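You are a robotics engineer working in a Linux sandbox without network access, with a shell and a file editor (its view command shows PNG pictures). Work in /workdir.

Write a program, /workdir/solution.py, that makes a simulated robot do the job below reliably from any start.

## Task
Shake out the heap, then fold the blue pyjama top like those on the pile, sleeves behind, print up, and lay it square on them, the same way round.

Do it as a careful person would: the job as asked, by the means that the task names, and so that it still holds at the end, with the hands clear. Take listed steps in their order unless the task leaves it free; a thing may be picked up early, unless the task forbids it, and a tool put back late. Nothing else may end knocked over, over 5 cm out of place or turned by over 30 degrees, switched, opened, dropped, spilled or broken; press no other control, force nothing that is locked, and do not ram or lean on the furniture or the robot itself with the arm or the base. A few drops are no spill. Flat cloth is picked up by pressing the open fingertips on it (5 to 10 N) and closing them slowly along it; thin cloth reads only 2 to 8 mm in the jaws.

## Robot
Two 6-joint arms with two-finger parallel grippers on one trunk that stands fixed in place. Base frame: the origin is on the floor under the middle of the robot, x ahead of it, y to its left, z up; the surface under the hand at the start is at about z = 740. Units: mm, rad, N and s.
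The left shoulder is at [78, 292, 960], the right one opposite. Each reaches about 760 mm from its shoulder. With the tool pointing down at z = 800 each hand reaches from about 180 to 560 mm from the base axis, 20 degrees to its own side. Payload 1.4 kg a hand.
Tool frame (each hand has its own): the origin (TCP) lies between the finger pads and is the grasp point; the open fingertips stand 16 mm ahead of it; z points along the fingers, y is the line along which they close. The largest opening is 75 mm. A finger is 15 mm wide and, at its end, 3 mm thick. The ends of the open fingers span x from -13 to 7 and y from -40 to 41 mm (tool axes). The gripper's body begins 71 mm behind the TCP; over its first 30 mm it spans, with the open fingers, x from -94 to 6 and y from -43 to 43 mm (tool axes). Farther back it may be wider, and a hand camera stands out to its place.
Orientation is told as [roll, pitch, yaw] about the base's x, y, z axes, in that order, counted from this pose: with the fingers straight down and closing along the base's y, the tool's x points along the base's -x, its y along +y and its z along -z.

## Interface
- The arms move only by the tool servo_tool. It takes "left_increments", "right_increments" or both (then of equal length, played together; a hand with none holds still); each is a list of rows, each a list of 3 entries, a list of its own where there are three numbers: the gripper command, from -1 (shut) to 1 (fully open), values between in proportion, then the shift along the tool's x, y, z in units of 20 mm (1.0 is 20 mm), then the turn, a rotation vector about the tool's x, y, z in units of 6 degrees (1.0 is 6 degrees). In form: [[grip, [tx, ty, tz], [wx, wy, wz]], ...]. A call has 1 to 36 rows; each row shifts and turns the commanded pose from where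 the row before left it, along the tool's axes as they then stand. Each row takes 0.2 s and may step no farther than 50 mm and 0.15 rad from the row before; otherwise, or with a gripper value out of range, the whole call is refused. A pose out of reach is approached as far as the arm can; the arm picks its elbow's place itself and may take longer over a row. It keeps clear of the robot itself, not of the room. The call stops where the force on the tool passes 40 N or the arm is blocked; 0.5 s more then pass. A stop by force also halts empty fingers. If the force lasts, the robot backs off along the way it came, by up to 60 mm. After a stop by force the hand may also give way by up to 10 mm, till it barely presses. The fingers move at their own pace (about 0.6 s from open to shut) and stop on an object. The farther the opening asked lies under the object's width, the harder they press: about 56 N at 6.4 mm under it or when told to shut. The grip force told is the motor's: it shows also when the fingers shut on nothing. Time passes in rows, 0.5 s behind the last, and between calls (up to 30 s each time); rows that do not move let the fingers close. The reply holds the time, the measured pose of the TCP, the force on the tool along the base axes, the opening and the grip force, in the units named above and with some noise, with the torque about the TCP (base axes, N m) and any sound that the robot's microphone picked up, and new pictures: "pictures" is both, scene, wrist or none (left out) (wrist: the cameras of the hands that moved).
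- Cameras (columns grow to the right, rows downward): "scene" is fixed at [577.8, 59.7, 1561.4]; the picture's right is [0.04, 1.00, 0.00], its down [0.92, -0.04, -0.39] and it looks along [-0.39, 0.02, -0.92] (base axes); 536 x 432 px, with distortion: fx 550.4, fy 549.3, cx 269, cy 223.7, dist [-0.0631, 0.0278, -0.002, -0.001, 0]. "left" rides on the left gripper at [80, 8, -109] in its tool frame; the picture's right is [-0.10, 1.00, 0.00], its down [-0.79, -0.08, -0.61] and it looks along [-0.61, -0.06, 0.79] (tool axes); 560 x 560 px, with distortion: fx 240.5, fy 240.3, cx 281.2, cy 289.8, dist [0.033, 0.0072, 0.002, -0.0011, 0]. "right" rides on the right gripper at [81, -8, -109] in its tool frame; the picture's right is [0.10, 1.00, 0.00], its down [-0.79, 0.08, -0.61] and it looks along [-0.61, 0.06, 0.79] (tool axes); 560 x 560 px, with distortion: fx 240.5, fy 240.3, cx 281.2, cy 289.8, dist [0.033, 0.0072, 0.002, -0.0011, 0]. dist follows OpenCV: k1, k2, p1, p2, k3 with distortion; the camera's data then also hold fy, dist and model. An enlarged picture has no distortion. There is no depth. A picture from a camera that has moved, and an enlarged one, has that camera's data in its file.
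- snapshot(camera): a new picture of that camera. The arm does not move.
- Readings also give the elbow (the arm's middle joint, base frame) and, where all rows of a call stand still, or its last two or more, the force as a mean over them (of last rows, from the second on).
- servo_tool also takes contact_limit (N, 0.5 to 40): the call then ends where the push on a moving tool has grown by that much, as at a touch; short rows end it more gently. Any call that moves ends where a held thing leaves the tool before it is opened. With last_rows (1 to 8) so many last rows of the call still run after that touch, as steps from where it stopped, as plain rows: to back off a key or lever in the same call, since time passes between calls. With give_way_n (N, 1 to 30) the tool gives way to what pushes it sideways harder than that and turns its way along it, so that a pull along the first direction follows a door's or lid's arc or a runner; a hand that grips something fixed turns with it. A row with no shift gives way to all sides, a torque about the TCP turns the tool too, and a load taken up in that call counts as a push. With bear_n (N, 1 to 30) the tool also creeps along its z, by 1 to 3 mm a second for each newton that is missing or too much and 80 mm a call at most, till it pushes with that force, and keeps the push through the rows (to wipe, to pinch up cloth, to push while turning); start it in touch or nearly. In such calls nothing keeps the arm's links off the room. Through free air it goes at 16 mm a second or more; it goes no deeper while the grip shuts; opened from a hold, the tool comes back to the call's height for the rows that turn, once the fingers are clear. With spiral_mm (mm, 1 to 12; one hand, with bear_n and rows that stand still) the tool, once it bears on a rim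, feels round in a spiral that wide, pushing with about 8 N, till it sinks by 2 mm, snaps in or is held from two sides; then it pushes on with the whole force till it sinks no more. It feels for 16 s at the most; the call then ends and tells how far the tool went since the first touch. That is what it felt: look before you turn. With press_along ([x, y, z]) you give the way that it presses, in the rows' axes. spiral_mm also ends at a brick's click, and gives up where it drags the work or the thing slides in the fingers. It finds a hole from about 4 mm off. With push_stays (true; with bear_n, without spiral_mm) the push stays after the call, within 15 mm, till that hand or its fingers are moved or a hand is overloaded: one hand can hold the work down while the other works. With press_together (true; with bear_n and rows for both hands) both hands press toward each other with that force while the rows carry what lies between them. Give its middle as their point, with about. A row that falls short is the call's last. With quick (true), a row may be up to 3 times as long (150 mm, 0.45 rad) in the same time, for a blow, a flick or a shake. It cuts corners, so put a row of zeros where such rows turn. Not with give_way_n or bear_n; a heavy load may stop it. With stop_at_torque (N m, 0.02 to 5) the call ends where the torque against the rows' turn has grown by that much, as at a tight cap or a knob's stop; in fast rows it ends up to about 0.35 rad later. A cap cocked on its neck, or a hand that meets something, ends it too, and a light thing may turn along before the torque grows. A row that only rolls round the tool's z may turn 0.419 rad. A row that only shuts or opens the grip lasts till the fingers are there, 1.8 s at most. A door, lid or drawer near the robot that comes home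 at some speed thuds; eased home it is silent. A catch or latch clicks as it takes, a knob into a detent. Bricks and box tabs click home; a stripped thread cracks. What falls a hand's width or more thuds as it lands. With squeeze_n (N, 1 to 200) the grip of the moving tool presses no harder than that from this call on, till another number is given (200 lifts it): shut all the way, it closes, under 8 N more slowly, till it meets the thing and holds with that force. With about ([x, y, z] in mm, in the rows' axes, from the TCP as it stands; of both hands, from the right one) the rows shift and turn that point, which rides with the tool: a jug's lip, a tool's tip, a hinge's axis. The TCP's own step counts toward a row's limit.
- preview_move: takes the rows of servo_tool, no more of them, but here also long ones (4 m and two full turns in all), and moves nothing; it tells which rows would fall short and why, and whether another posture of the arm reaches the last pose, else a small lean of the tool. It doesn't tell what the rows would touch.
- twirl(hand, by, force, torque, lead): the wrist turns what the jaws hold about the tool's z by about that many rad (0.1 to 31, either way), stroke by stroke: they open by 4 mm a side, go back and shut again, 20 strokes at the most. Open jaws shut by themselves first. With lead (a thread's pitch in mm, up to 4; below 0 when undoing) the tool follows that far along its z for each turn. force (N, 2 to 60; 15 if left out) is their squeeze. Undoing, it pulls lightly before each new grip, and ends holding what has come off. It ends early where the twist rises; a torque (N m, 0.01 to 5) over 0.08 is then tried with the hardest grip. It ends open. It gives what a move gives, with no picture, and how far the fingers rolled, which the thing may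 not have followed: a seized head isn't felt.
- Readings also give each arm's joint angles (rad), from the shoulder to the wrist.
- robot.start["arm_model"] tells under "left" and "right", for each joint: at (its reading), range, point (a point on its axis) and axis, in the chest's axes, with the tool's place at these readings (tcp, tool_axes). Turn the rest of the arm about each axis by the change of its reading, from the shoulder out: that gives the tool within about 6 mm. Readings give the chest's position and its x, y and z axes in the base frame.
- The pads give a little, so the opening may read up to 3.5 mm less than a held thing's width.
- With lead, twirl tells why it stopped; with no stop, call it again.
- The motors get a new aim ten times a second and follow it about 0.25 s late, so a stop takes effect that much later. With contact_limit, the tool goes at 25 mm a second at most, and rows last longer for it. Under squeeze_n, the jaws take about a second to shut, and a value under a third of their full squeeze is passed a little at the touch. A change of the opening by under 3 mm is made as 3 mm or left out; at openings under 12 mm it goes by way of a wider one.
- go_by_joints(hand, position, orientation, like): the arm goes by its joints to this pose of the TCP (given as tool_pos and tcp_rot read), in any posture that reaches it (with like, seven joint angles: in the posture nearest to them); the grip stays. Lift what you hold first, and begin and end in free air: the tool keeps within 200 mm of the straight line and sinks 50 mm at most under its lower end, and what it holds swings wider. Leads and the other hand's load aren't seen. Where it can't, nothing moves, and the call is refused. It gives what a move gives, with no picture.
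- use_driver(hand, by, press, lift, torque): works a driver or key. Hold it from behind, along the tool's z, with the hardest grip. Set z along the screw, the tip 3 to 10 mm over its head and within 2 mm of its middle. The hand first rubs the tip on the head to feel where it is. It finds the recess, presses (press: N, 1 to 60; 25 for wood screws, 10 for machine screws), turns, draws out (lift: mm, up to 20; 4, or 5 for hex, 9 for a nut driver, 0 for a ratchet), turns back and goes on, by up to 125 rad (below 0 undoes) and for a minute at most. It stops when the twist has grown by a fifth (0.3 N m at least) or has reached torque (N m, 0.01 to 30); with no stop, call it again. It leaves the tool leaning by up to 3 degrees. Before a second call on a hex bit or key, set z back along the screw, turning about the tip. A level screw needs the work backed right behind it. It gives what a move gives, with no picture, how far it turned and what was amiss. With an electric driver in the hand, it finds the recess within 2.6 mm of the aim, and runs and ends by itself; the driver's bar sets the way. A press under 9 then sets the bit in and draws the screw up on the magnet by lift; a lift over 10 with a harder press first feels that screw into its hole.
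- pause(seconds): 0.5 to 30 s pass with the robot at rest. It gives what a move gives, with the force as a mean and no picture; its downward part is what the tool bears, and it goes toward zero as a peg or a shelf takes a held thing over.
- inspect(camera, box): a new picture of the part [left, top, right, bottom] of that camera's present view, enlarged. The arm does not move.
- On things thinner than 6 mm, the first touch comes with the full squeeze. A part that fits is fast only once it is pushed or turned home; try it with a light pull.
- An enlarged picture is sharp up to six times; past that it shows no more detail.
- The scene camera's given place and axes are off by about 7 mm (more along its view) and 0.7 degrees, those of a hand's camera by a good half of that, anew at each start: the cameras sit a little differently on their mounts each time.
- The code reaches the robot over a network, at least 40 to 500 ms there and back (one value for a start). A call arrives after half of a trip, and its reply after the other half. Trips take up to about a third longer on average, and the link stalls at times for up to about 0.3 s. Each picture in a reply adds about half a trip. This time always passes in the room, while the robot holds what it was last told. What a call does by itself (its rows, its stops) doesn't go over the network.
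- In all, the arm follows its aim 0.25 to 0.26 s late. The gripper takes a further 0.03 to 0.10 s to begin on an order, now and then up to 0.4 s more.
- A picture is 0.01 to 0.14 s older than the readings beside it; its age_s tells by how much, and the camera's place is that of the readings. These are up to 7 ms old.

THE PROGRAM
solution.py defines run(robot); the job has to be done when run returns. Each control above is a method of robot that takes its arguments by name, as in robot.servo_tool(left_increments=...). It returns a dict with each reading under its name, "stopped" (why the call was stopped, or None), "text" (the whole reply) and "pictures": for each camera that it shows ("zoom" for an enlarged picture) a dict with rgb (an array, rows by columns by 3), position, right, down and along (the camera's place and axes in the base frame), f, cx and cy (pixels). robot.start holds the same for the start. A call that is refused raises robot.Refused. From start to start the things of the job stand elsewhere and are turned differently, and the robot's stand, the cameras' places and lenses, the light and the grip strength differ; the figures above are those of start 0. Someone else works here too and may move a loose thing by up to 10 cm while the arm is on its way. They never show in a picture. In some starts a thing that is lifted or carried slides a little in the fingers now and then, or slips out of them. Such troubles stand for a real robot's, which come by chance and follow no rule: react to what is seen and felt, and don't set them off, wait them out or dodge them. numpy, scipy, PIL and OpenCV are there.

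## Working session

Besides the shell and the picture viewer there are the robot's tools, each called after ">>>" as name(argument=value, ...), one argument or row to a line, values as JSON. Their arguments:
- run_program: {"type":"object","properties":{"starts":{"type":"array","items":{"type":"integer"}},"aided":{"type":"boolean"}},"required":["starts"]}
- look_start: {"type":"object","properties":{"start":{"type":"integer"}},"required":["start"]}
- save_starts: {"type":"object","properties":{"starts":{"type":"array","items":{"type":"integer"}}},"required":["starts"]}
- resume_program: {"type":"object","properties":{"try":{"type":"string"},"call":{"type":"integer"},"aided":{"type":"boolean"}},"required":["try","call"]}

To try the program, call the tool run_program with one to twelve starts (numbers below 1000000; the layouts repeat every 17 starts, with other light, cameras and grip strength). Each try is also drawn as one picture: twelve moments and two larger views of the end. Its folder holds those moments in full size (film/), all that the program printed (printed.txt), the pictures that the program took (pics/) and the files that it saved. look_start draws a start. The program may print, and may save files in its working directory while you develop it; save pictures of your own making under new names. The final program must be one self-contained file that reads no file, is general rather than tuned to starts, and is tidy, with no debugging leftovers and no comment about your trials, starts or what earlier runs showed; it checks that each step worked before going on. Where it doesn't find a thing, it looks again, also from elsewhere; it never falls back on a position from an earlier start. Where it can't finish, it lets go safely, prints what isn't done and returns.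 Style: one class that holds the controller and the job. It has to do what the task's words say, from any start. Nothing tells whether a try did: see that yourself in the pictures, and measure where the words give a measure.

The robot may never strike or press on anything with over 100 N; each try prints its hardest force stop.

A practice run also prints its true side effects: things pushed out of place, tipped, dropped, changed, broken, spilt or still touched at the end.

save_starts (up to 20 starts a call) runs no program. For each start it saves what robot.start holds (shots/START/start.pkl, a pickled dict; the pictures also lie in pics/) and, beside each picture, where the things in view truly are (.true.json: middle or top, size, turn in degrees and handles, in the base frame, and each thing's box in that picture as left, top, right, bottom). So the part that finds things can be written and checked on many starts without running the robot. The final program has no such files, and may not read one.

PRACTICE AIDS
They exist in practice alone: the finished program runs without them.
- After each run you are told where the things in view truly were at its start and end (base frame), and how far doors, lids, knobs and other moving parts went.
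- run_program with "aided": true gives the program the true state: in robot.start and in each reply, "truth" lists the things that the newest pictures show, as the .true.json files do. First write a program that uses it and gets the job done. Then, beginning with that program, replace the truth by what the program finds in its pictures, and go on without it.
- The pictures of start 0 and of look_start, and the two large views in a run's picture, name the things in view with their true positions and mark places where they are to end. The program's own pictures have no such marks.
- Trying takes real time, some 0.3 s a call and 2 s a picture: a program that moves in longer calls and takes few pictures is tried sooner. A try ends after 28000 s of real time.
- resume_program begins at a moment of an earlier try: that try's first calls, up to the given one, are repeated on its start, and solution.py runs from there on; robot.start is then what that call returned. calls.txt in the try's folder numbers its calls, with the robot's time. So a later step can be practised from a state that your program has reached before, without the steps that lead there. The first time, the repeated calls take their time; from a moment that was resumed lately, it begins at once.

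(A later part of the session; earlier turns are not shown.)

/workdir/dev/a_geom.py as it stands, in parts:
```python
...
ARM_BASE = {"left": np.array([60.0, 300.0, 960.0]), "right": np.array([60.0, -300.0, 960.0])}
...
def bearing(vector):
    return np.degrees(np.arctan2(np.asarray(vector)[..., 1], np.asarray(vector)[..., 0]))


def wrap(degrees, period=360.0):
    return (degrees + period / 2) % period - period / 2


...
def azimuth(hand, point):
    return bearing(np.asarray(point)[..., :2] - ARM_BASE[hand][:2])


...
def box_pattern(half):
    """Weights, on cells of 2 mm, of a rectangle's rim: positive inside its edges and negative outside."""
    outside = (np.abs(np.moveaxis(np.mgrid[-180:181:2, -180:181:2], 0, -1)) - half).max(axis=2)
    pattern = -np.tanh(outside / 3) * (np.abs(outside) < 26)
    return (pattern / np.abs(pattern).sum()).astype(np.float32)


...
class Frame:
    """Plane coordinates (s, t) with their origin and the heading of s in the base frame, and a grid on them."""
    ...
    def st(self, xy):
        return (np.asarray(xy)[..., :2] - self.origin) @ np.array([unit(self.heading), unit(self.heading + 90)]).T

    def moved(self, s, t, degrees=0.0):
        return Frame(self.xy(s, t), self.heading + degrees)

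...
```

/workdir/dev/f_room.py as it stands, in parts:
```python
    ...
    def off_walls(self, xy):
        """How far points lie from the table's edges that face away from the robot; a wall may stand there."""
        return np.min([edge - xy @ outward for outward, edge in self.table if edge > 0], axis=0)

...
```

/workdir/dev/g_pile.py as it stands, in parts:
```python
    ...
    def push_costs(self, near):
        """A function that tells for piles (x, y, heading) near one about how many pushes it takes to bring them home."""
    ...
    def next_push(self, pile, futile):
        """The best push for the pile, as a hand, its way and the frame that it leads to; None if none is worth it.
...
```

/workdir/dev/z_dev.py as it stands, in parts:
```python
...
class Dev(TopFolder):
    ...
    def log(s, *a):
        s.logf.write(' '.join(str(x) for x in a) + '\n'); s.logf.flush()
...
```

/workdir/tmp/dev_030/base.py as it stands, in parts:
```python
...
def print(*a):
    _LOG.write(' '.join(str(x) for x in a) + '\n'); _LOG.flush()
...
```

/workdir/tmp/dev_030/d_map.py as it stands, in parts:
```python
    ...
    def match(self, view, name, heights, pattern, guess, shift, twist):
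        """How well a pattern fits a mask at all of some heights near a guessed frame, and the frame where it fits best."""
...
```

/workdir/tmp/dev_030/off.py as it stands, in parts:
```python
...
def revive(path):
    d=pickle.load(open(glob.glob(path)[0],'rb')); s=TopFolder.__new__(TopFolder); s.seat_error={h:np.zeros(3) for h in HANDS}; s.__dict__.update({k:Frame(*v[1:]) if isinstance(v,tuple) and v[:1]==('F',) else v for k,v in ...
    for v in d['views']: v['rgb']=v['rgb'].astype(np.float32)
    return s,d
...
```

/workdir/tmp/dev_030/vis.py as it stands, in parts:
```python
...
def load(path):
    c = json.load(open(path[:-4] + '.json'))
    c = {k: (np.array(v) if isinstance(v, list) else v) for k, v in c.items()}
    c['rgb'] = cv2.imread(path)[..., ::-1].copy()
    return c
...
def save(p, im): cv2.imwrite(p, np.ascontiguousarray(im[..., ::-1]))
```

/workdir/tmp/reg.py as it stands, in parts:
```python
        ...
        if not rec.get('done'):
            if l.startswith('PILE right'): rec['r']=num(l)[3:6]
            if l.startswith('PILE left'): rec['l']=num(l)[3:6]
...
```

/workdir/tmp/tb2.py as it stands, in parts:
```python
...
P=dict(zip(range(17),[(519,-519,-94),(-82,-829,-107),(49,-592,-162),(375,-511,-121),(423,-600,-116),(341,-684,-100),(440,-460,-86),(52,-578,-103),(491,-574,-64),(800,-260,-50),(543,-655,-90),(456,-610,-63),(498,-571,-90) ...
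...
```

View /workdir/tmp/a.png

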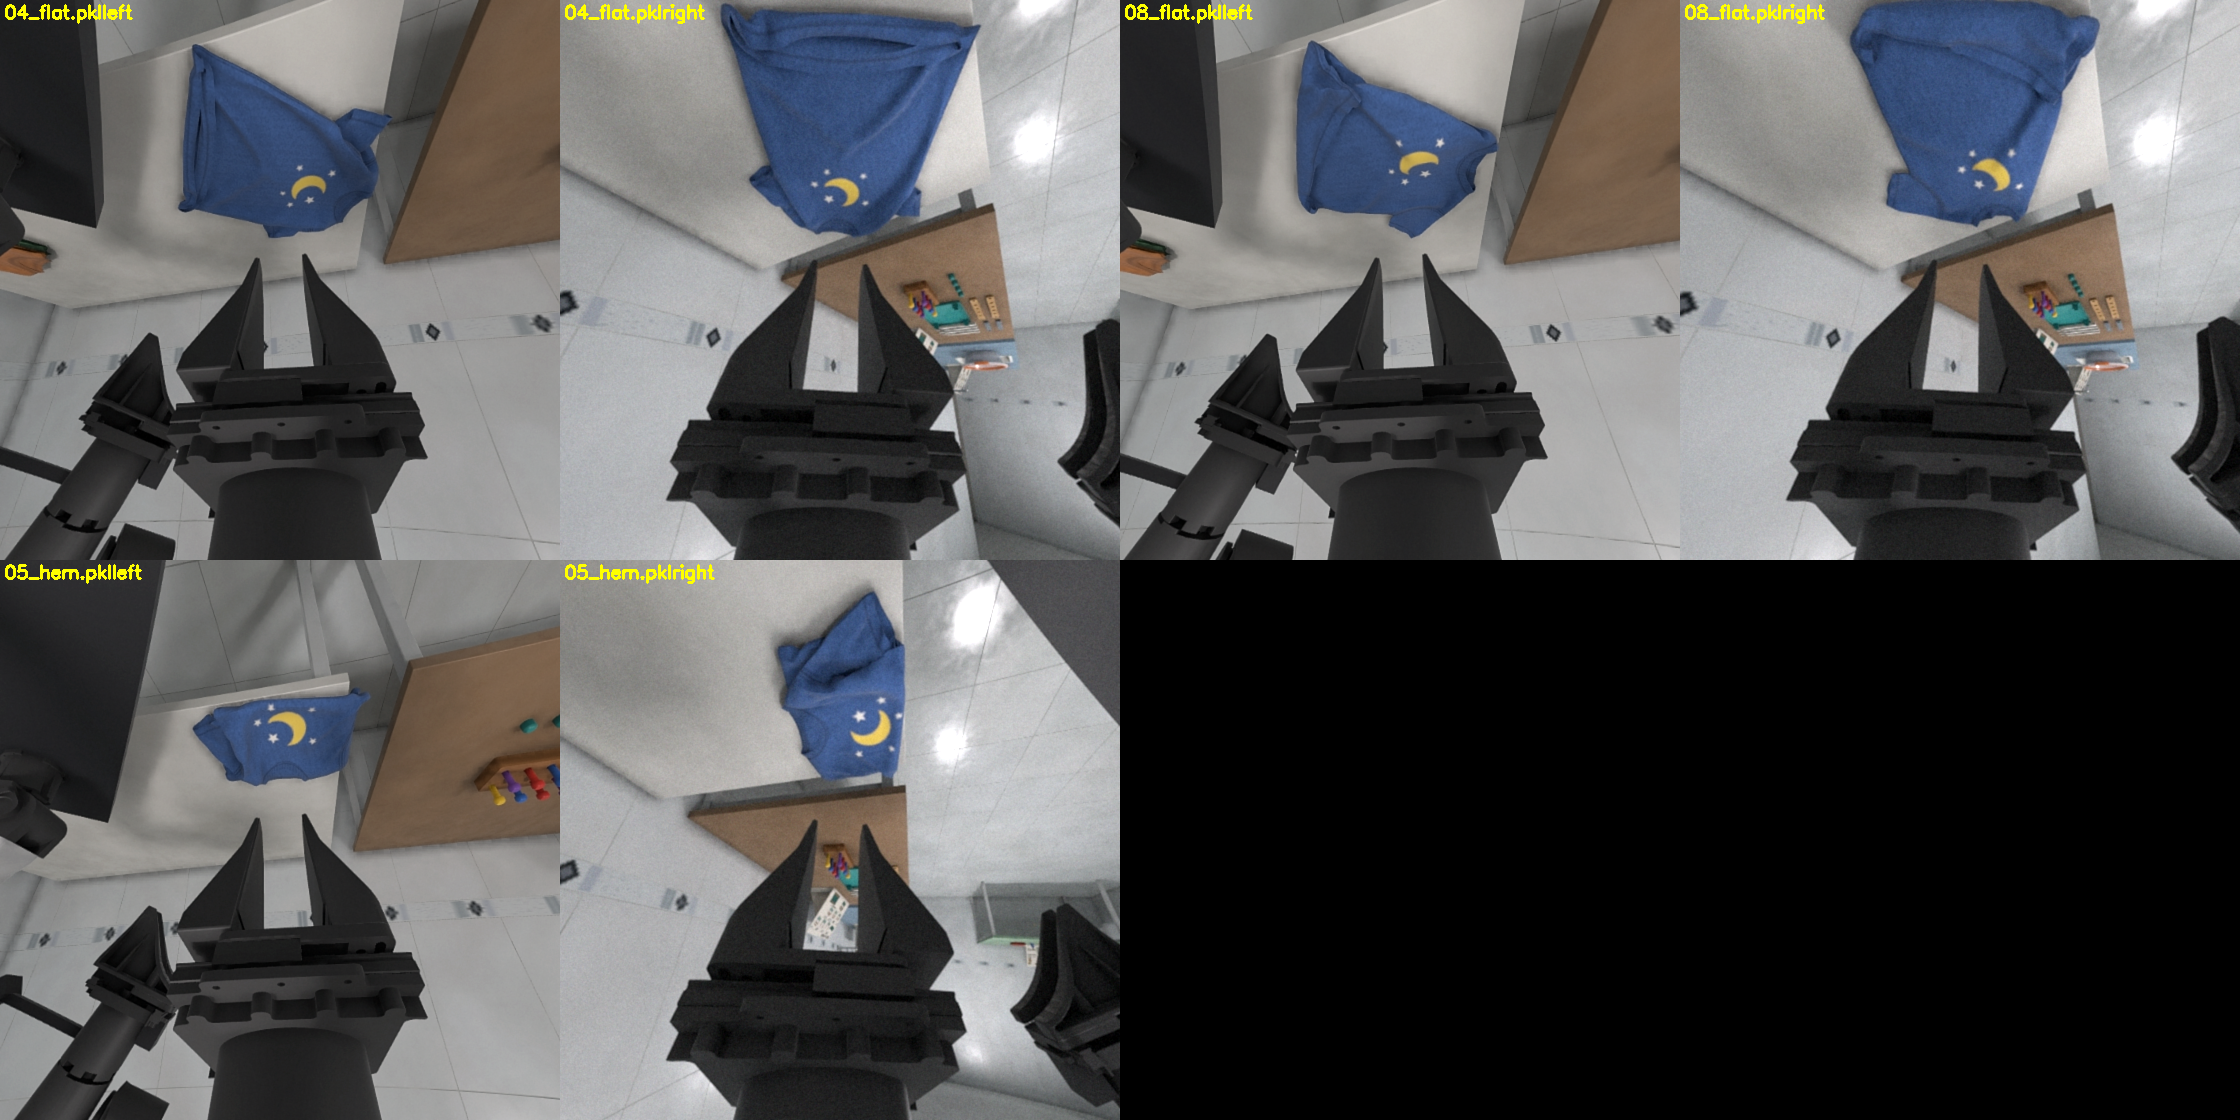

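```bash
cd /workdir; for d in runs/04[037]_start* runs/050_start*; do n=${d##*start}; s=$(grep -h -E "SETBACK|^FLAT|^HALF|^hem \[" $d/log.txt | grep -B1 SETBACK | grep -v '^--' | cut -c1-75 | tr '\n' '|'); [ -n "$s" ] && echo "${d:5:3} $n L$((n%17)): $s $(grep -c ^SCORE $d/log.txt)"; done | cut -c1-420; for k in 87 92 94; do echo == $k; grep -E "LAYOUT|^pile at|^push to|^PILE|heights" runs/050_start$k/log.txt | sed 's/PILE right//; s/ green.*//' | awk '/^pile at/{if(b)print b; b=$0; next} {b=b" | "$0} END{print b}' | sed 's/  */ /g; s/heights \[[^]]*\]//' | cut -c1-200; done; tail -12 runs/050_start92/log.txt | cut -c1-200
```

```text
040 36 L2: FLAT -180 s 31.0 426.0 sides [-120.   142.1]|SETBACK the top does not lie flat| 1
043 61 L10: FLAT 179 s 26.0 452.0 sides [-163.2  124.4]|SETBACK the top does not lie flat| 1
047 71 L3: hem [[627.0, 126.0], [591.0, -154.0]] 282|SETBACK the cloth slipped out of a hand|hem [[677.0, 125.0], [631.0, -187.0]] 315|SETBACK the print does not show| 1
047 79 L11: HALF L 201 skew 3.8 packet [  -7. -219.] [205. 188.] body -7.0|SETBACK the fold across the top is not straight| 1
050 86 L1: HALF L 209 skew -6.3 packet [   5. -131.] [214. 173.] body 5.0|SETBACK the fold across the top is not straight|FLAT -151 s 99.0 484.0 sides [-120.   181.1]|SETBACK the top does not lie flat|SETBACK a pinch finds no cloth|hem [[497.0, 205.0], [557.0, -44.0]] 256|SETBACK the hem does not lie free|hem [[481.0, 220.0], [556.0, -25.0]] 256|SETBACK the hem does not lie free|FLAT -144 s 170.0 591.0 sides [-115.8 
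== 87
 | true [ 49. -592.] -72.0 seen [-8.3 -0.9] 0 | LAYOUT (array([ 46., -584.]), -72) (array([500., -22.]), -1) (array([506., 90.]), -58) (array([ 444., -222.]), -67) [819, 598, -114, 532] | true [ 49. -
pile at [ 448.5 -230. ] -68 off [-211.6 494. ] 4 | push to right [ 422.7 -153.7] -82 |  | true [ 431. -155.] -84.0 seen [-11.3 4.9] -2
pile at [ 423.6 -145.3] -84 off [-299.8 496.5] -12 | push to right [ 425.5 -204.7] -87 |  | true [ 435. -207.] -84.0 seen [-9. 7.2] -3
pile at [ 430.2 -199.2] -84 off [-246.4 486. ] -12 | push to right [ 404.9 -352.3] -86 |  | true [ 421. -351.] -78.0 seen [-10.5 6.7] -2
pile at [ 414.6 -342.6] -78 off [-115. 426.9] -6 | push to right [ 425. -364.8] -67 |  | true [ 429. -369.] -70.0 seen [-8.6 9.7] -2
pile at [ 425. -362.3] -70 off [-92.9 430.6] 2 | push to right [ 463.4 -408.5] -46 |  | true [ 474. -426.] -51.0 seen [-9.9 6.7] -2
pile at [ 464.7 -421.8] -51 off [-24.1 450.1] 21 | push to right [ 484. -437.] -40 |  | true [ 497. -443.] -41.0 seen [-7.4 6.8] -2
pile at [ 489.1 -442. ] -41 off [ 2.7 467. ] 31 | push to right [ 482.9 -475.1] -34 |  | true [ 490. -477.] -32.0 seen [-9.2 8.6] -2
pile at [ 481.6 -474.8] -32 off [ 31.5 449.7] 40 | push to right [ 467.6 -510.7] -34 |  | true [ 475. -512.] -35.0 seen [-10.9 8.8] -3
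pile at [ 465.3 -508.2] -35 off [ 58.2 424. ] 37 | push to right [ 442.2 -540.8] -35 |  | true [ 453. -543.] -36.0 seen [-12.1 7.3] -2
pile at [ 441.7 -539.6] -35 off [ 80.9 391.7] 37 | push to right [ 414.1 -567.6] -35 |  | true [ 425. -572.] -35.0 seen [-12.3 6.8] -2
pile at [ 413.1 -569.1] -35 off [100. 355.5] 37 | push to right [ 429.5 -552.5] -47 |  | true [ 439. -558.] -45.0 seen [-8.6 5.5] -3
pile at [ 429.4 -556.5] -45 off [ 93.1 374.8] 27 | push to right [ 404.5 -580.7] -38 |  | true [ 418. -581.] -37.0 seen [-8.2 6.3] -3
pile at [ 409. -580.4] -38 off [109.5 348.1] 34 | push to right [ 426.3 -564.6] -50 |  | true [ 433. -567.] -47.0 seen [-11.7 7.4] -2
pile at [ 422.8 -561.7] -47 off [ 96. 367.] 25 | push to right [ 397.4 -585.2] -39 |  | true [ 414. -588.] -40.0 seen [-9.4 6.2] -3
pile at [ 404.1 -586.3] -40 off [113.6 341.6] 32 | push to right [ 424.2 -567.8] -52 |  | true [ 431. -572.] -50.0 seen [-9.7 6.2] -2
pile at [ 421.5 -568.4] -50 off [102. 363.7] 22 | push to right [ 399. -590.] -40 |  | true [ 414. -591.] -40.0 seen [-12.2 8.1] -3
pile at [ 403.2 -586.1] -40 off [113.1 340.8] 32 | push to right [ 423.3 -567.6] -52 |  | true [ 431. -574.] -51.0 seen [-9.1 6.3] -2
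pile at [ 422. -570.7] -51 off [104.3 363.4] 21 | push to right [ 399.1 -591.9] -41 |  | true [ 412. -594.] -42.0 seen [-10. 4.4] -2
pile at [ 400.7 -593. ] -42 off [118.9 336.2] 30 | push to right [ 421.2 -575.1] -53 |  | true [ 428. -580.] -51.0 seen [-10.4 6.8] -2
pile at [ 418.6 -575.3] -51 off [107.7 358.7] 21 | push to right [ 395.6 -596.5] -41 |  | true [ 411. -600.] -43.0 seen [-12.4 5. ] -2
== 92
 | true [ 52. -578.] -13.0 seen [2.2 4. ] 1 | LAYOUT (array([ 55., -575.]), -12) (array([512., -10.]), 0) (array([530., 138.]), -54) (array([ 444., -186.]), -58) [816, 700, -112, 517] | true [ 52. -57
pile at [ 451.3 -186.1] -48 off [309.3 461.5] -36 | push to left [ 429. -234.6] -21 |  | true [ 432. -240.] -27.0 seen [-0.6 -3.2] 2
pile at [ 427.7 -238.1] -26 off [296.8 405.8] -14 | push to right [ 407.1 -292. ] -19 |  | true [ 407. -298.] -21.0 seen [ 0.4 -5.9] 3
pile at [ 402.5 -299.5] -19 off [284.7 340.5] -7 | push to right [ 344.5 -355.9] -32 |  | true [ 350. -349.] -39.0 seen [ 3.6 -5.3] 3
pile at [ 348. -350.6] -37 off [241.9 279.3] -25 | push to right [ 326.5 -465.8] 4 |  | true [ 330. -470.] 6.0 seen [ 4.1 -6.3] 3
pile at [ 330.3 -473.5] 8 off [249.8 155.5] 20 | push to right [ 195.6 -546.9] 18 |  | true [ 180. -530.] 9.0 seen [11.2 -8.8] 4
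pile at [ 187.9 -534.9] 12 off [122.9 66.2] 24 | push to right [ 45.3 -561.4] -8 |  | true [ 48. -532.] -22.0 seen [12.5 -9.1] 4
pile at [ 53.3 -541. ] -19 off [-7.5 32.5] -7
== 94
 | true [ 772. -237.] 48.0 seen [-21.8 2.2] 2 | LAYOUT (array([ 756., -252.]), 50) (array([548., 86.]), -7) (array([506., 198.]), -53) (array([528., -90.]), -44) [919, 201, -210, 1101] | true [ 772. -
pile at [543.2 -85.1] -35 off [-10.3 268.5] -85 | push to right [ 601. -101.6] -12 |  | true [ 627. -104.] -14.0 seen [-13. 4.2] -1
pile at [ 615.9 -111.9] -13 off [ 16.1 195.6] -63 | push to right [614.9 -53.6] -10 |  | true [623. -56.] -3.0 seen [-11.5 6.2] -1
pile at [615.3 -63.9] -2 off [ 52.3 227.1] -52 | push to left [ 652.7 -152.3] 28 |  | true [ 656. -182.] 22.0 seen [-15.1 9.5] 2
pile at [ 648.4 -190.3] 26 off [-22.9 120.3] -24 | push to right [ 762.2 -255.6] 58 |  | true [ 776. -278.] 57.0 seen [-19.3 0.5] 4
pile at [ 779.9 -296.9] 63 off [-19.5 -49. ] 13
t 439.4 real 1734  | r [ 181 -581  769] e[ 6  1 -2] F[ 5 -4 -3] g0.0
t 440.5 real 1740  | r [ 169 -587  769] e[ 6  1 -2] F[ 3 -3 -1] g0.0
t 441.6 real 1745  | r [ 157 -592  768] e[ 6  0 -2] F[ 4 -3  0] g0.0
t 442.7 real 1749  | r [ 157 -592  769] e[ 5  0 -2] F[ 3 -2 -2] g0.0
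heights [3, -2, 2, 1, 0, 0, 0, 0, 1, 1, 0, 0, 0, 0, 0, 0]
t 444.6 real 1756  | r [ 187 -591  867] e[-1 -1 -7] F[ 0  1 -2] g0.0
t 447.5 real 1769  | r [  43 -597  996] e[-1 -1 -6] F[ 1 -1 -2] g75.1
pile score 0.67 613
PILE right true [  48. -532.] -22.0 seen [12.5 -9.1] 4 green [5.5 7.6] -2.0
score corners [[-66, -98], [127, -106], [120, 72], [-127, 58]] neck [119.  -7.] top 833.0 own [[-13, -56], [-39, 38], [79, 12], [14, -66]]
pile at [  53.3 -541. ] -19 off [-7.5 32.5] -7
t 452.5 real 1790  | r [ 290 -300 1090] e[ 2 -3 -1] F[3 0 5] g75.1
```

View /workdir/runs/050_start92/film.png

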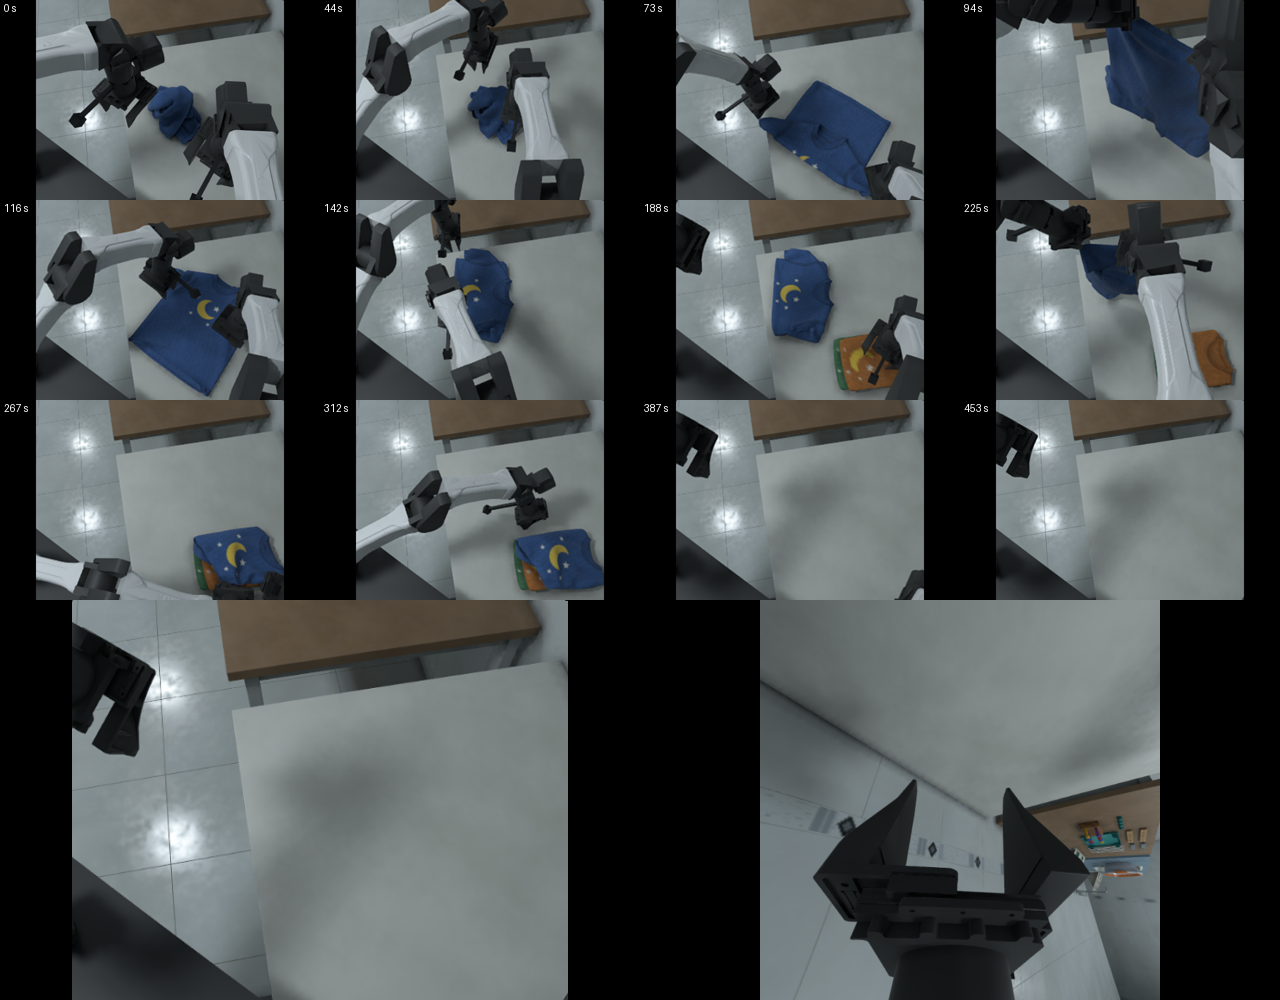

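```bash
cd /workdir; export OMP_NUM_THREADS=1; cat tmp/pushsim.py; cat > tmp/perr.py <<'E'
exec(open('/workdir/dev/off.py').read())
import re
num=lambda t:[float(x) for x in re.findall(r'-?\d+\.?\d*',t)]
R=[]
for dd in sorted(glob.glob('runs/04[1-3]_start*')+glob.glob('runs/05*_start*')):
    L=open(dd+'/log.txt').read().split('\n')
    if not any(l.startswith('push to') for l in L) or not any(l.startswith('SCORE') for l in L): continue
    i0=next(i for i,l in enumerate(L) if l.startswith('SCORE')); P=[(i,num(l)) for i,l in enumerate(L) if l.startswith('PILE right')]
    home=[p for i,p in P if i<i0 and p[:2]==P[0][1][:2]][-1]; pre=[p for i,p in P if i<i0][-1]; cov=[p for i,p in P if i>i0]
    e=np.array(cov[-1][3:6])-home[3:6]; sm=np.array(cov[0][3:6])-pre[3:6]
    print(dd[5:],'final err plain',e,'seeming',sm,'corrected',e-sm,'true off',Frame(home,home[2]).st(np.array(cov[-1][:2])),round(wrap(cov[-1][2]-home[2])))
    at=[num(l) for l in L[i0:] if l.startswith('pile at')]; to=[num(l) for l in L[i0:] if l.startswith('push to')]; tr=pickle.load(open(dd+'/track.pkl','rb')); tr=[t for t in tr if t[0] is not None][-len(to):]
    for a,t,b,k in zip(at,to,at[1:],tr):
        d=k[0][2]-k[0][1]; F=Frame(t,bearing(d)); R.append([np.linalg.norm(d[:2]),*F.st(np.array(b[:2])),wrap(b[2]-t[2]),wrap(t[2]-a[2]),np.linalg.norm(k[0][2][:2]-ARM_BASE['right'][:2])])
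R=np.array(R); np.save('tmp/perr.npy',R)
for lo,hi in ((0,45),(45,70),(70,100),(100,135),(135,200)):
    m=(R[:,0]>lo)&(R[:,0]<=hi); print(lo,hi,m.sum(),'mean',R[m,1:4].mean(0),'sd',R[m,1:4].std(0))
E
python3 tmp/perr.py
```

```text
exec(open('/workdir/dev/off.py').read())
LY=pickle.load(open('tmp/layouts.pkl','rb')); rng=np.random.default_rng(int(sys.argv[2]))
for k in eval(sys.argv[1]):
    s,d=revive(f'tmp/sv{k}.pkl'); s.table=LY[k]['table']; h=LY[k]['home']; s.home=Frame(h,h[2]); t0=time.time(); s.plan_layout(); s.pile=s.pile_at; costs=s.pushes_home=s.push_costs([*s.pile.origin,s.pile.heading]); t1=time.time()-t0; print(k,'pile',s.pile_at.origin,round(s.pile_at.heading),'half',s.halve_at.xy(114,0),round(s.halve_at.heading))
    pw=s.push_way; last=[]
    def rec(*a): last.append(a); return pw(*a)
    s.push_way=rec
    for rep in range(3):
      P=s.pile_at.moved(*rng.normal(0,(12,12,6))); log=[]
      for n in range(20):
        M=Frame(P.origin+rng.normal(0,4,2),P.heading+rng.normal(0,2)); last.clear(); p=s.next_push(M,[])
        if not p: log.append(f'end({len(last)})'); break
        hd,a,b,nrm=last[-1]; x=np.r_[P.origin,P.heading]; side=round(wrap(nrm-x[2])/90)%4; rho=rng.uniform(62,95); beta=rng.uniform(.1,.5); e=rng.normal(0,4,2); prev=None
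        for q in np.r_[np.linspace(a-40*unit(nrm),a,8),np.linspace(a,b,30)]+e:
            n_=unit(x[2]+90*side); t=unit(x[2]+90*side+90); r=q-x[:2]; pen=r@n_+PILE_HALF[side%2]+2
            if pen>0 and prev is not None:
                v=q-prev; v=v*min(1,pen/max(v@n_,1e-6)); J=np.array([-r@t,r@n_]); F=np.linalg.solve(np.eye(2)+np.outer(J,J)/rho**2+np.diag([0,beta]),[pen,v@t]); x[:2]+=F[0]*n_+F[1]*t; x[2]+=np.degrees(J@F/rho**2)
            prev=q
        P=Frame(x,x[2])
        log.append(f"{'L'*(hd=='left')}{len(last)-1 or ''}:{np.linalg.norm(b-a):.0f}>{np.linalg.norm(P.origin-s.home.origin):.0f}/{wrap(P.heading-s.home.heading):.0f}")
      print(k,'%.1f'%costs(np.array([[[*s.pile.origin,s.pile.heading]]]))[0,0],len(log)-1,' '.join(log),'cpu',round(t1))
043_start51 final err plain [ 1.5 -7.4  3. ] seeming [ 5.5  0.8 -5. ] corrected [-4.  -8.2  8. ] true off [13.5  7. ] -6
043_start52 final err plain [  6.1 -21.4   2. ] seeming [ 3.  12.1 -4. ] corrected [  3.1 -33.5   6. ] true off [39.3 -8.9] 8
043_start53 final err plain [12.3 -5.6 -4. ] seeming [12.4  7.  -2. ] corrected [ -0.1 -12.6  -2. ] true off [-6.9 -2. ] 0
043_start54 final err plain [10.3 -8.2  1. ] seeming [ 6.6 -1.9  1. ] corrected [ 3.7 -6.3  0. ] true off [ 5.8 11.7] -3
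043_start55 final err plain [ 4.9 -7.3  1. ] seeming [ 4.   7.2 -2. ] corrected [  0.9 -14.5   3. ] true off [4.5 4.4] 7
043_start56 final err plain [ 2.1 -8.2 -1. ] seeming [ 5.6  5.5 -1. ] corrected [ -3.5 -13.7   0. ] true off [16.7 -8.2] -7
043_start58 final err plain [-14.4  -7.   -1. ] seeming [-6.7  3.9 -3. ] corrected [ -7.7 -10.9   2. ] true off [ 0.1 21.6] 0
043_start59 final err plain [  4.5 -16.1  -2. ] seeming [5.4 3.4 0. ] corrected [ -0.9 -19.5  -2. ] true off [ 9.9 -7.1] 5
043_start60 final err plain [12.1 -8.2  1. ] seeming [ 5.3  9.6 -2. ] corrected [  6.8 -17.8   3. ] true off [-21.9  28.8] 3
043_start61 final err plain [  2.7 -13.2   1. ] seeming [-1.1  6.6 -2. ] corrected [  3.8 -19.8   3. ] true off [-0.6  1.3] -1
043_start65 final err plain [12.4 -3.4 -3. ] seeming [10.3  6.6 -3. ] corrected [  2.1 -10.    0. ] true off [  8.3 -13.8] 1
043_start66 final err plain [  5.9 -14.8   1. ] seeming [ 4.1  3.  -2. ] corrected [  1.8 -17.8   3. ] true off [20.  -6.7] -9
050_start81 final err plain [ 1.6 -4.   1. ] seeming [ 5.9 -5.7 -2. ] corrected [-4.3  1.7  3. ] true off [15.4 -1.9] -15
050_start82 final err plain [-8.7 -1.6  1. ] seeming [-10.2   8.   -3. ] corrected [ 1.5 -9.6  4. ] true off [12.1 19.6] 5
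050_start84 final err plain [ 8.4 11.4 -2. ] seeming [12.7 15.8 -5. ] corrected [-4.3 -4.4  3. ] true off [10.3  3.2] -4
050_start85 final err plain [ 4.7 12.9  0. ] seeming [ 5.4  8.9 -4. ] corrected [-0.7  4.   4. ] true off [15.2 -1.9] 2
050_start87 final err plain [-3.1  7.1 -2. ] seeming [-0.5 12.1 -2. ] corrected [-2.6 -5.   0. ] true off [119.5 341.8] 29
050_start88 final err plain [-0.2  6.   0. ] seeming [-4.4  6.7 -1. ] corrected [ 4.2 -0.7  1. ] true off [ 7.2 11.3] -6
050_start90 final err plain [ 3.3 10.9 -2. ] seeming [ 2. 10. -2.] corrected [1.3 0.9 0. ] true off [-15.2 -29.1] -2
050_start92 final err plain [ 11.4 -13.    3. ] seeming [ 4.1 -2.9  1. ] corrected [  7.3 -10.1   2. ] true off [-14.2  43.9] -9
050_start93 final err plain [  3.6 -11.1   0. ] seeming [ 2.2 -9.6  1. ] corrected [ 1.4 -1.5 -1. ] true off [ -4.8 -16.6] -4
050_start94 final err plain [ 2.  -3.1  2. ] seeming [-3.9 14.6 -2. ] corrected [  5.9 -17.7   4. ] true off [-27.8 -30.4] 9
050_start95 final err plain [ 8.4  7.7 -4. ] seeming [-1.6 16.1 -2. ] corrected [10.  -8.4 -2. ] true off [-5.9 -8.6] -5
0 45 39 mean [0.5 2.6 0.6] sd [6.8 5.8 2.8]
45 70 27 mean [1.5 5.1 0.9] sd [6.8 7.  3.9]
70 100 38 mean [ 1.7  4.5 -1.7] sd [16.   8.3  4.7]
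100 135 17 mean [ 8.2  0.8 -1.4] sd [12.  11.3  4.2]
135 200 52 mean [ 1.1 -1.9 -1.1] sd [21.6 16.9  8.7]
```

```bash
cd /workdir; export OMP_NUM_THREADS=1; cat > tmp/p87.py <<'E'
exec(open('/workdir/dev/off.py').read())
s,d=revive('runs/050_start87/33_push.pkl'); print(s.table)
s.pushes_home=s.push_costs([448,-230,-68]); pw=s.push_way
def rec(h,a,b,n):
    w=pw(h,a,b,n); print('  ',h,a,b,round(n),'r',np.linalg.norm(a-ARM_BASE[h][:2]).round(),np.linalg.norm(b-ARM_BASE[h][:2]).round(),'rel',wrap(n-azimuth(h,a)).round(),'wall',s.off_walls(a).round(),bool(w)); return w
s.push_way=rec
for st in ([448.5,-230,-68],[425,-362,-70],[465,-508,-35],[413,-569,-35],[418.6,-575.3,-51],[400,-593,-42]):
    print(st,s.pushes_home(np.array([[st]]))); p=s.next_push(Frame(st,st[2]),[]); print(p[2].origin,p[2].heading,s.pushes_home(np.array([[[*p[2].origin,p[2].heading]]])))
E
python3 tmp/p87.py; cat > tmp/cov.py <<'E'
exec(open('/workdir/dev/off.py').read())
def est(s,d,heights,half):
    T=Frame(*d['frame']).moved(114.5,0,180); F=T; v=d['views'][0]
    for shift,twist in ((30,16),(20,16)): sc,F=s.match(v,'pile' if half!=(104,85) else 'upper',heights,box_pattern(half),F,shift,twist)
    return np.r_[T.st(F.origin),wrap(F.heading-T.heading)],sc
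V=[((750,800),(110,92)),((750,812),(110,92)),((750,822),(110,92)),((745,812),(108,89)),((760,812),(110,92))]; R=[]
for dd in sorted(glob.glob('runs/043_start*')+glob.glob('runs/050_start*')):
    ps=sorted(glob.glob(dd+'/*_push.pkl')); us=sorted(glob.glob(dd+'/*_pile.pkl'))
    if not ps or '050_start87' in dd: continue
    s,d=revive(us[0]); h=est(s,d,(770,780),(104,85))[0]
    pre=[f for f in us if revive(f)[1]['views'][0]['camera']=='right'][-1]; p=est(*revive(pre),(770,780),(104,85))[0]
    a,b=revive(ps[0]),revive(ps[-1]); R.append([[est(*a,*v)[0]-p,est(*b,*v)[0]-h] for v in V])
R=np.array(R)
for i,v in enumerate(V):
    sm,e=R[:,i,0],R[:,i,1]; print(v,'seeming',sm.mean(0),sm.std(0),'plain',e.mean(0),e.std(0),*[('x%.1f'%g,np.sqrt(((e-g*sm)**2).mean(0))) for g in (0,.5,1)])
E
python3 tmp/cov.py
```

```text
[(array([ 0.7, -0.7]), np.float64(819.4215047950216)), (array([0.7, 0.7]), np.float64(598.4490348765738)), (array([-0.7,  0.7]), np.float64(-114.9365059751105)), (array([-0.7, -0.7]), np.float64(532.0015709597035))]
[448.5, -230, -68] [[12.4]]
   right [ 479.6 -339.8] [ 425.5 -268. ] 105 r 422.0 367.0 rel 110.0 wall 240.0 True
[ 423.1 -153.7] -81.92751460293276 [[9.8]]
[425, -362, -70] [[9.8]]
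   right [ 328.5 -276.4] [ 344.1 -365. ] -58 r 269.0 291.0 rel -63.0 wall 392.0 True
[ 463.2 -408.4] -46.47882870034393 [[9.6]]
[465, -508, -35] [[18.]]
   right [ 555.2 -457. ] [ 442.1 -570.2] 221 r 520.0 468.0 rel -121.0 wall 104.0 False
   right [ 543.  -448.5] [ 440.2 -571.1] 224 r 505.0 467.0 rel -119.0 wall 118.0 False
   right [ 530.8 -439.9] [ 500.2 -465.7] 235 r 491.0 470.0 rel -108.0 wall 133.0 False
   right [ 399.2 -576.1] [ 409.5 -537.4] 51 r 437.0 423.0 rel 90.0 wall 130.0 False
   right [ 518.6 -431.4] [ 495.7 -464.2] 235 r 477.0 466.0 rel -109.0 wall 148.0 True
[ 442.1 -540.8] -35.0 [[22.]]
[413, -569, -35] [[22.4]]
   right [ 503.2 -518. ] [ 454.1 -552.4] 232 r 494.0 468.0 rel -101.0 wall 97.0 False
   right [ 335.  -628.5] [ 345.3 -589.9] 50 r 428.0 407.0 rel 100.0 wall 139.0 False
   right [ 491.  -509.5] [ 441.9 -543.9] 234 r 479.0 453.0 rel -100.0 wall 112.0 False
   right [ 322.8 -620. ] [ 333.1 -581.3] 49 r 414.0 392.0 rel 100.0 wall 153.0 False
   right [ 310.6 -611.4] [ 321.  -572.8] 49 r 400.0 378.0 rel 100.0 wall 168.0 True
[ 429.4 -552.4] -47.25734505402655 [[20.9]]
[418.6, -575.3, -51] [[30.]]
   right [ 364.7 -657.3] [ 385.3 -623. ] 39 r 470.0 458.0 rel 89.0 wall 97.0 False
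   right [ 481.9 -504.9] [ 425.2 -524.4] 225 r 469.0 429.0 rel -109.0 wall 122.0 False
   right [ 355.3 -645.7] [ 375.9 -611.4] 38 r 455.0 444.0 rel 88.0 wall 112.0 False
   right [ 472.5 -493.3] [ 434.7 -506.3] 224 r 456.0 428.0 rel -111.0 wall 136.0 True
[ 395.6 -596.4] -41.1984536530135 [[29.2]]
[400, -593, -42] [[29.4]]
   right [ 337.4 -662.5] [ 359.9 -606.9] 44 r 456.0 429.0 rel 97.0 wall 113.0 False
   right [ 326.4 -652.5] [ 341.4 -615.4] 44 r 442.0 423.0 rel 97.0 wall 128.0 False
   right [ 473.6 -533.5] [ 438.3 -552.3] 229 r 475.0 455.0 rel -102.0 wall 107.0 False
   right [ 315.3 -642.6] [ 330.3 -605.5] 43 r 427.0 408.0 rel 96.0 wall 143.0 False
   right [ 462.6 -523.5] [ 427.2 -542.3] 230 r 460.0 440.0 rel -100.0 wall 122.0 False
   right [ 304.3 -632.6] [ 319.2 -595.5] 42 r 413.0 393.0 rel 96.0 wall 157.0 True
[ 420.6 -575.1] -53.343418504282155 [[32.3]]
((750, 800), (110, 92)) seeming [ 3.   5.7 -2. ] [5.6 6.5 1.7] plain [ 4.4 -4.5 -0.2] [5.8 9.3 2.2] ('x0.0', array([ 7.3, 10.4,  2.3])) ('x0.5', array([ 5.6, 11.1,  2.4])) ('x1.0', array([ 5.5, 13.3,  3.2]))
((750, 812), (110, 92)) seeming [ 0.4  0.3 -2.6] [5.8 6.6 2.1] plain [ 2.3 -0.1 -0.5] [7.6 9.  2.8] ('x0.0', array([8. , 9. , 2.8])) ('x0.5', array([8.5, 7.9, 3. ])) ('x1.0', array([9.9, 8. , 4. ]))
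((750, 822), (110, 92)) seeming [-1.7 -3.9 -3.7] [6.1 6.5 2.4] plain [ 2.2  3.6 -1.2] [ 9.2 10.4  3.3] ('x0.0', array([ 9.5, 11. ,  3.5])) ('x0.5', array([10.5, 11.3,  3.9])) ('x1.0', array([12.2, 12.8,  5.2]))
((745, 812), (108, 89)) seeming [ 0.5  1.2 -2.4] [5.7 6.4 1.8] plain [ 1.9 -1.3 -0.2] [7.1 9.  2.5] ('x0.0', array([7.3, 9.1, 2.6])) ('x0.5', array([7.7, 8. , 2.8])) ('x1.0', array([8.9, 8.2, 3.7]))
((760, 812), (110, 92)) seeming [ 0.3 -0.2 -2.5] [5.8 6.3 2. ] plain [ 1.1  0.4 -0.6] [6.7 9.  2.7] ('x0.0', array([6.8, 9. , 2.7])) ('x0.5', array([7.2, 7.8, 2.9])) ('x1.0', array([8.7, 7.7, 3.8]))
```

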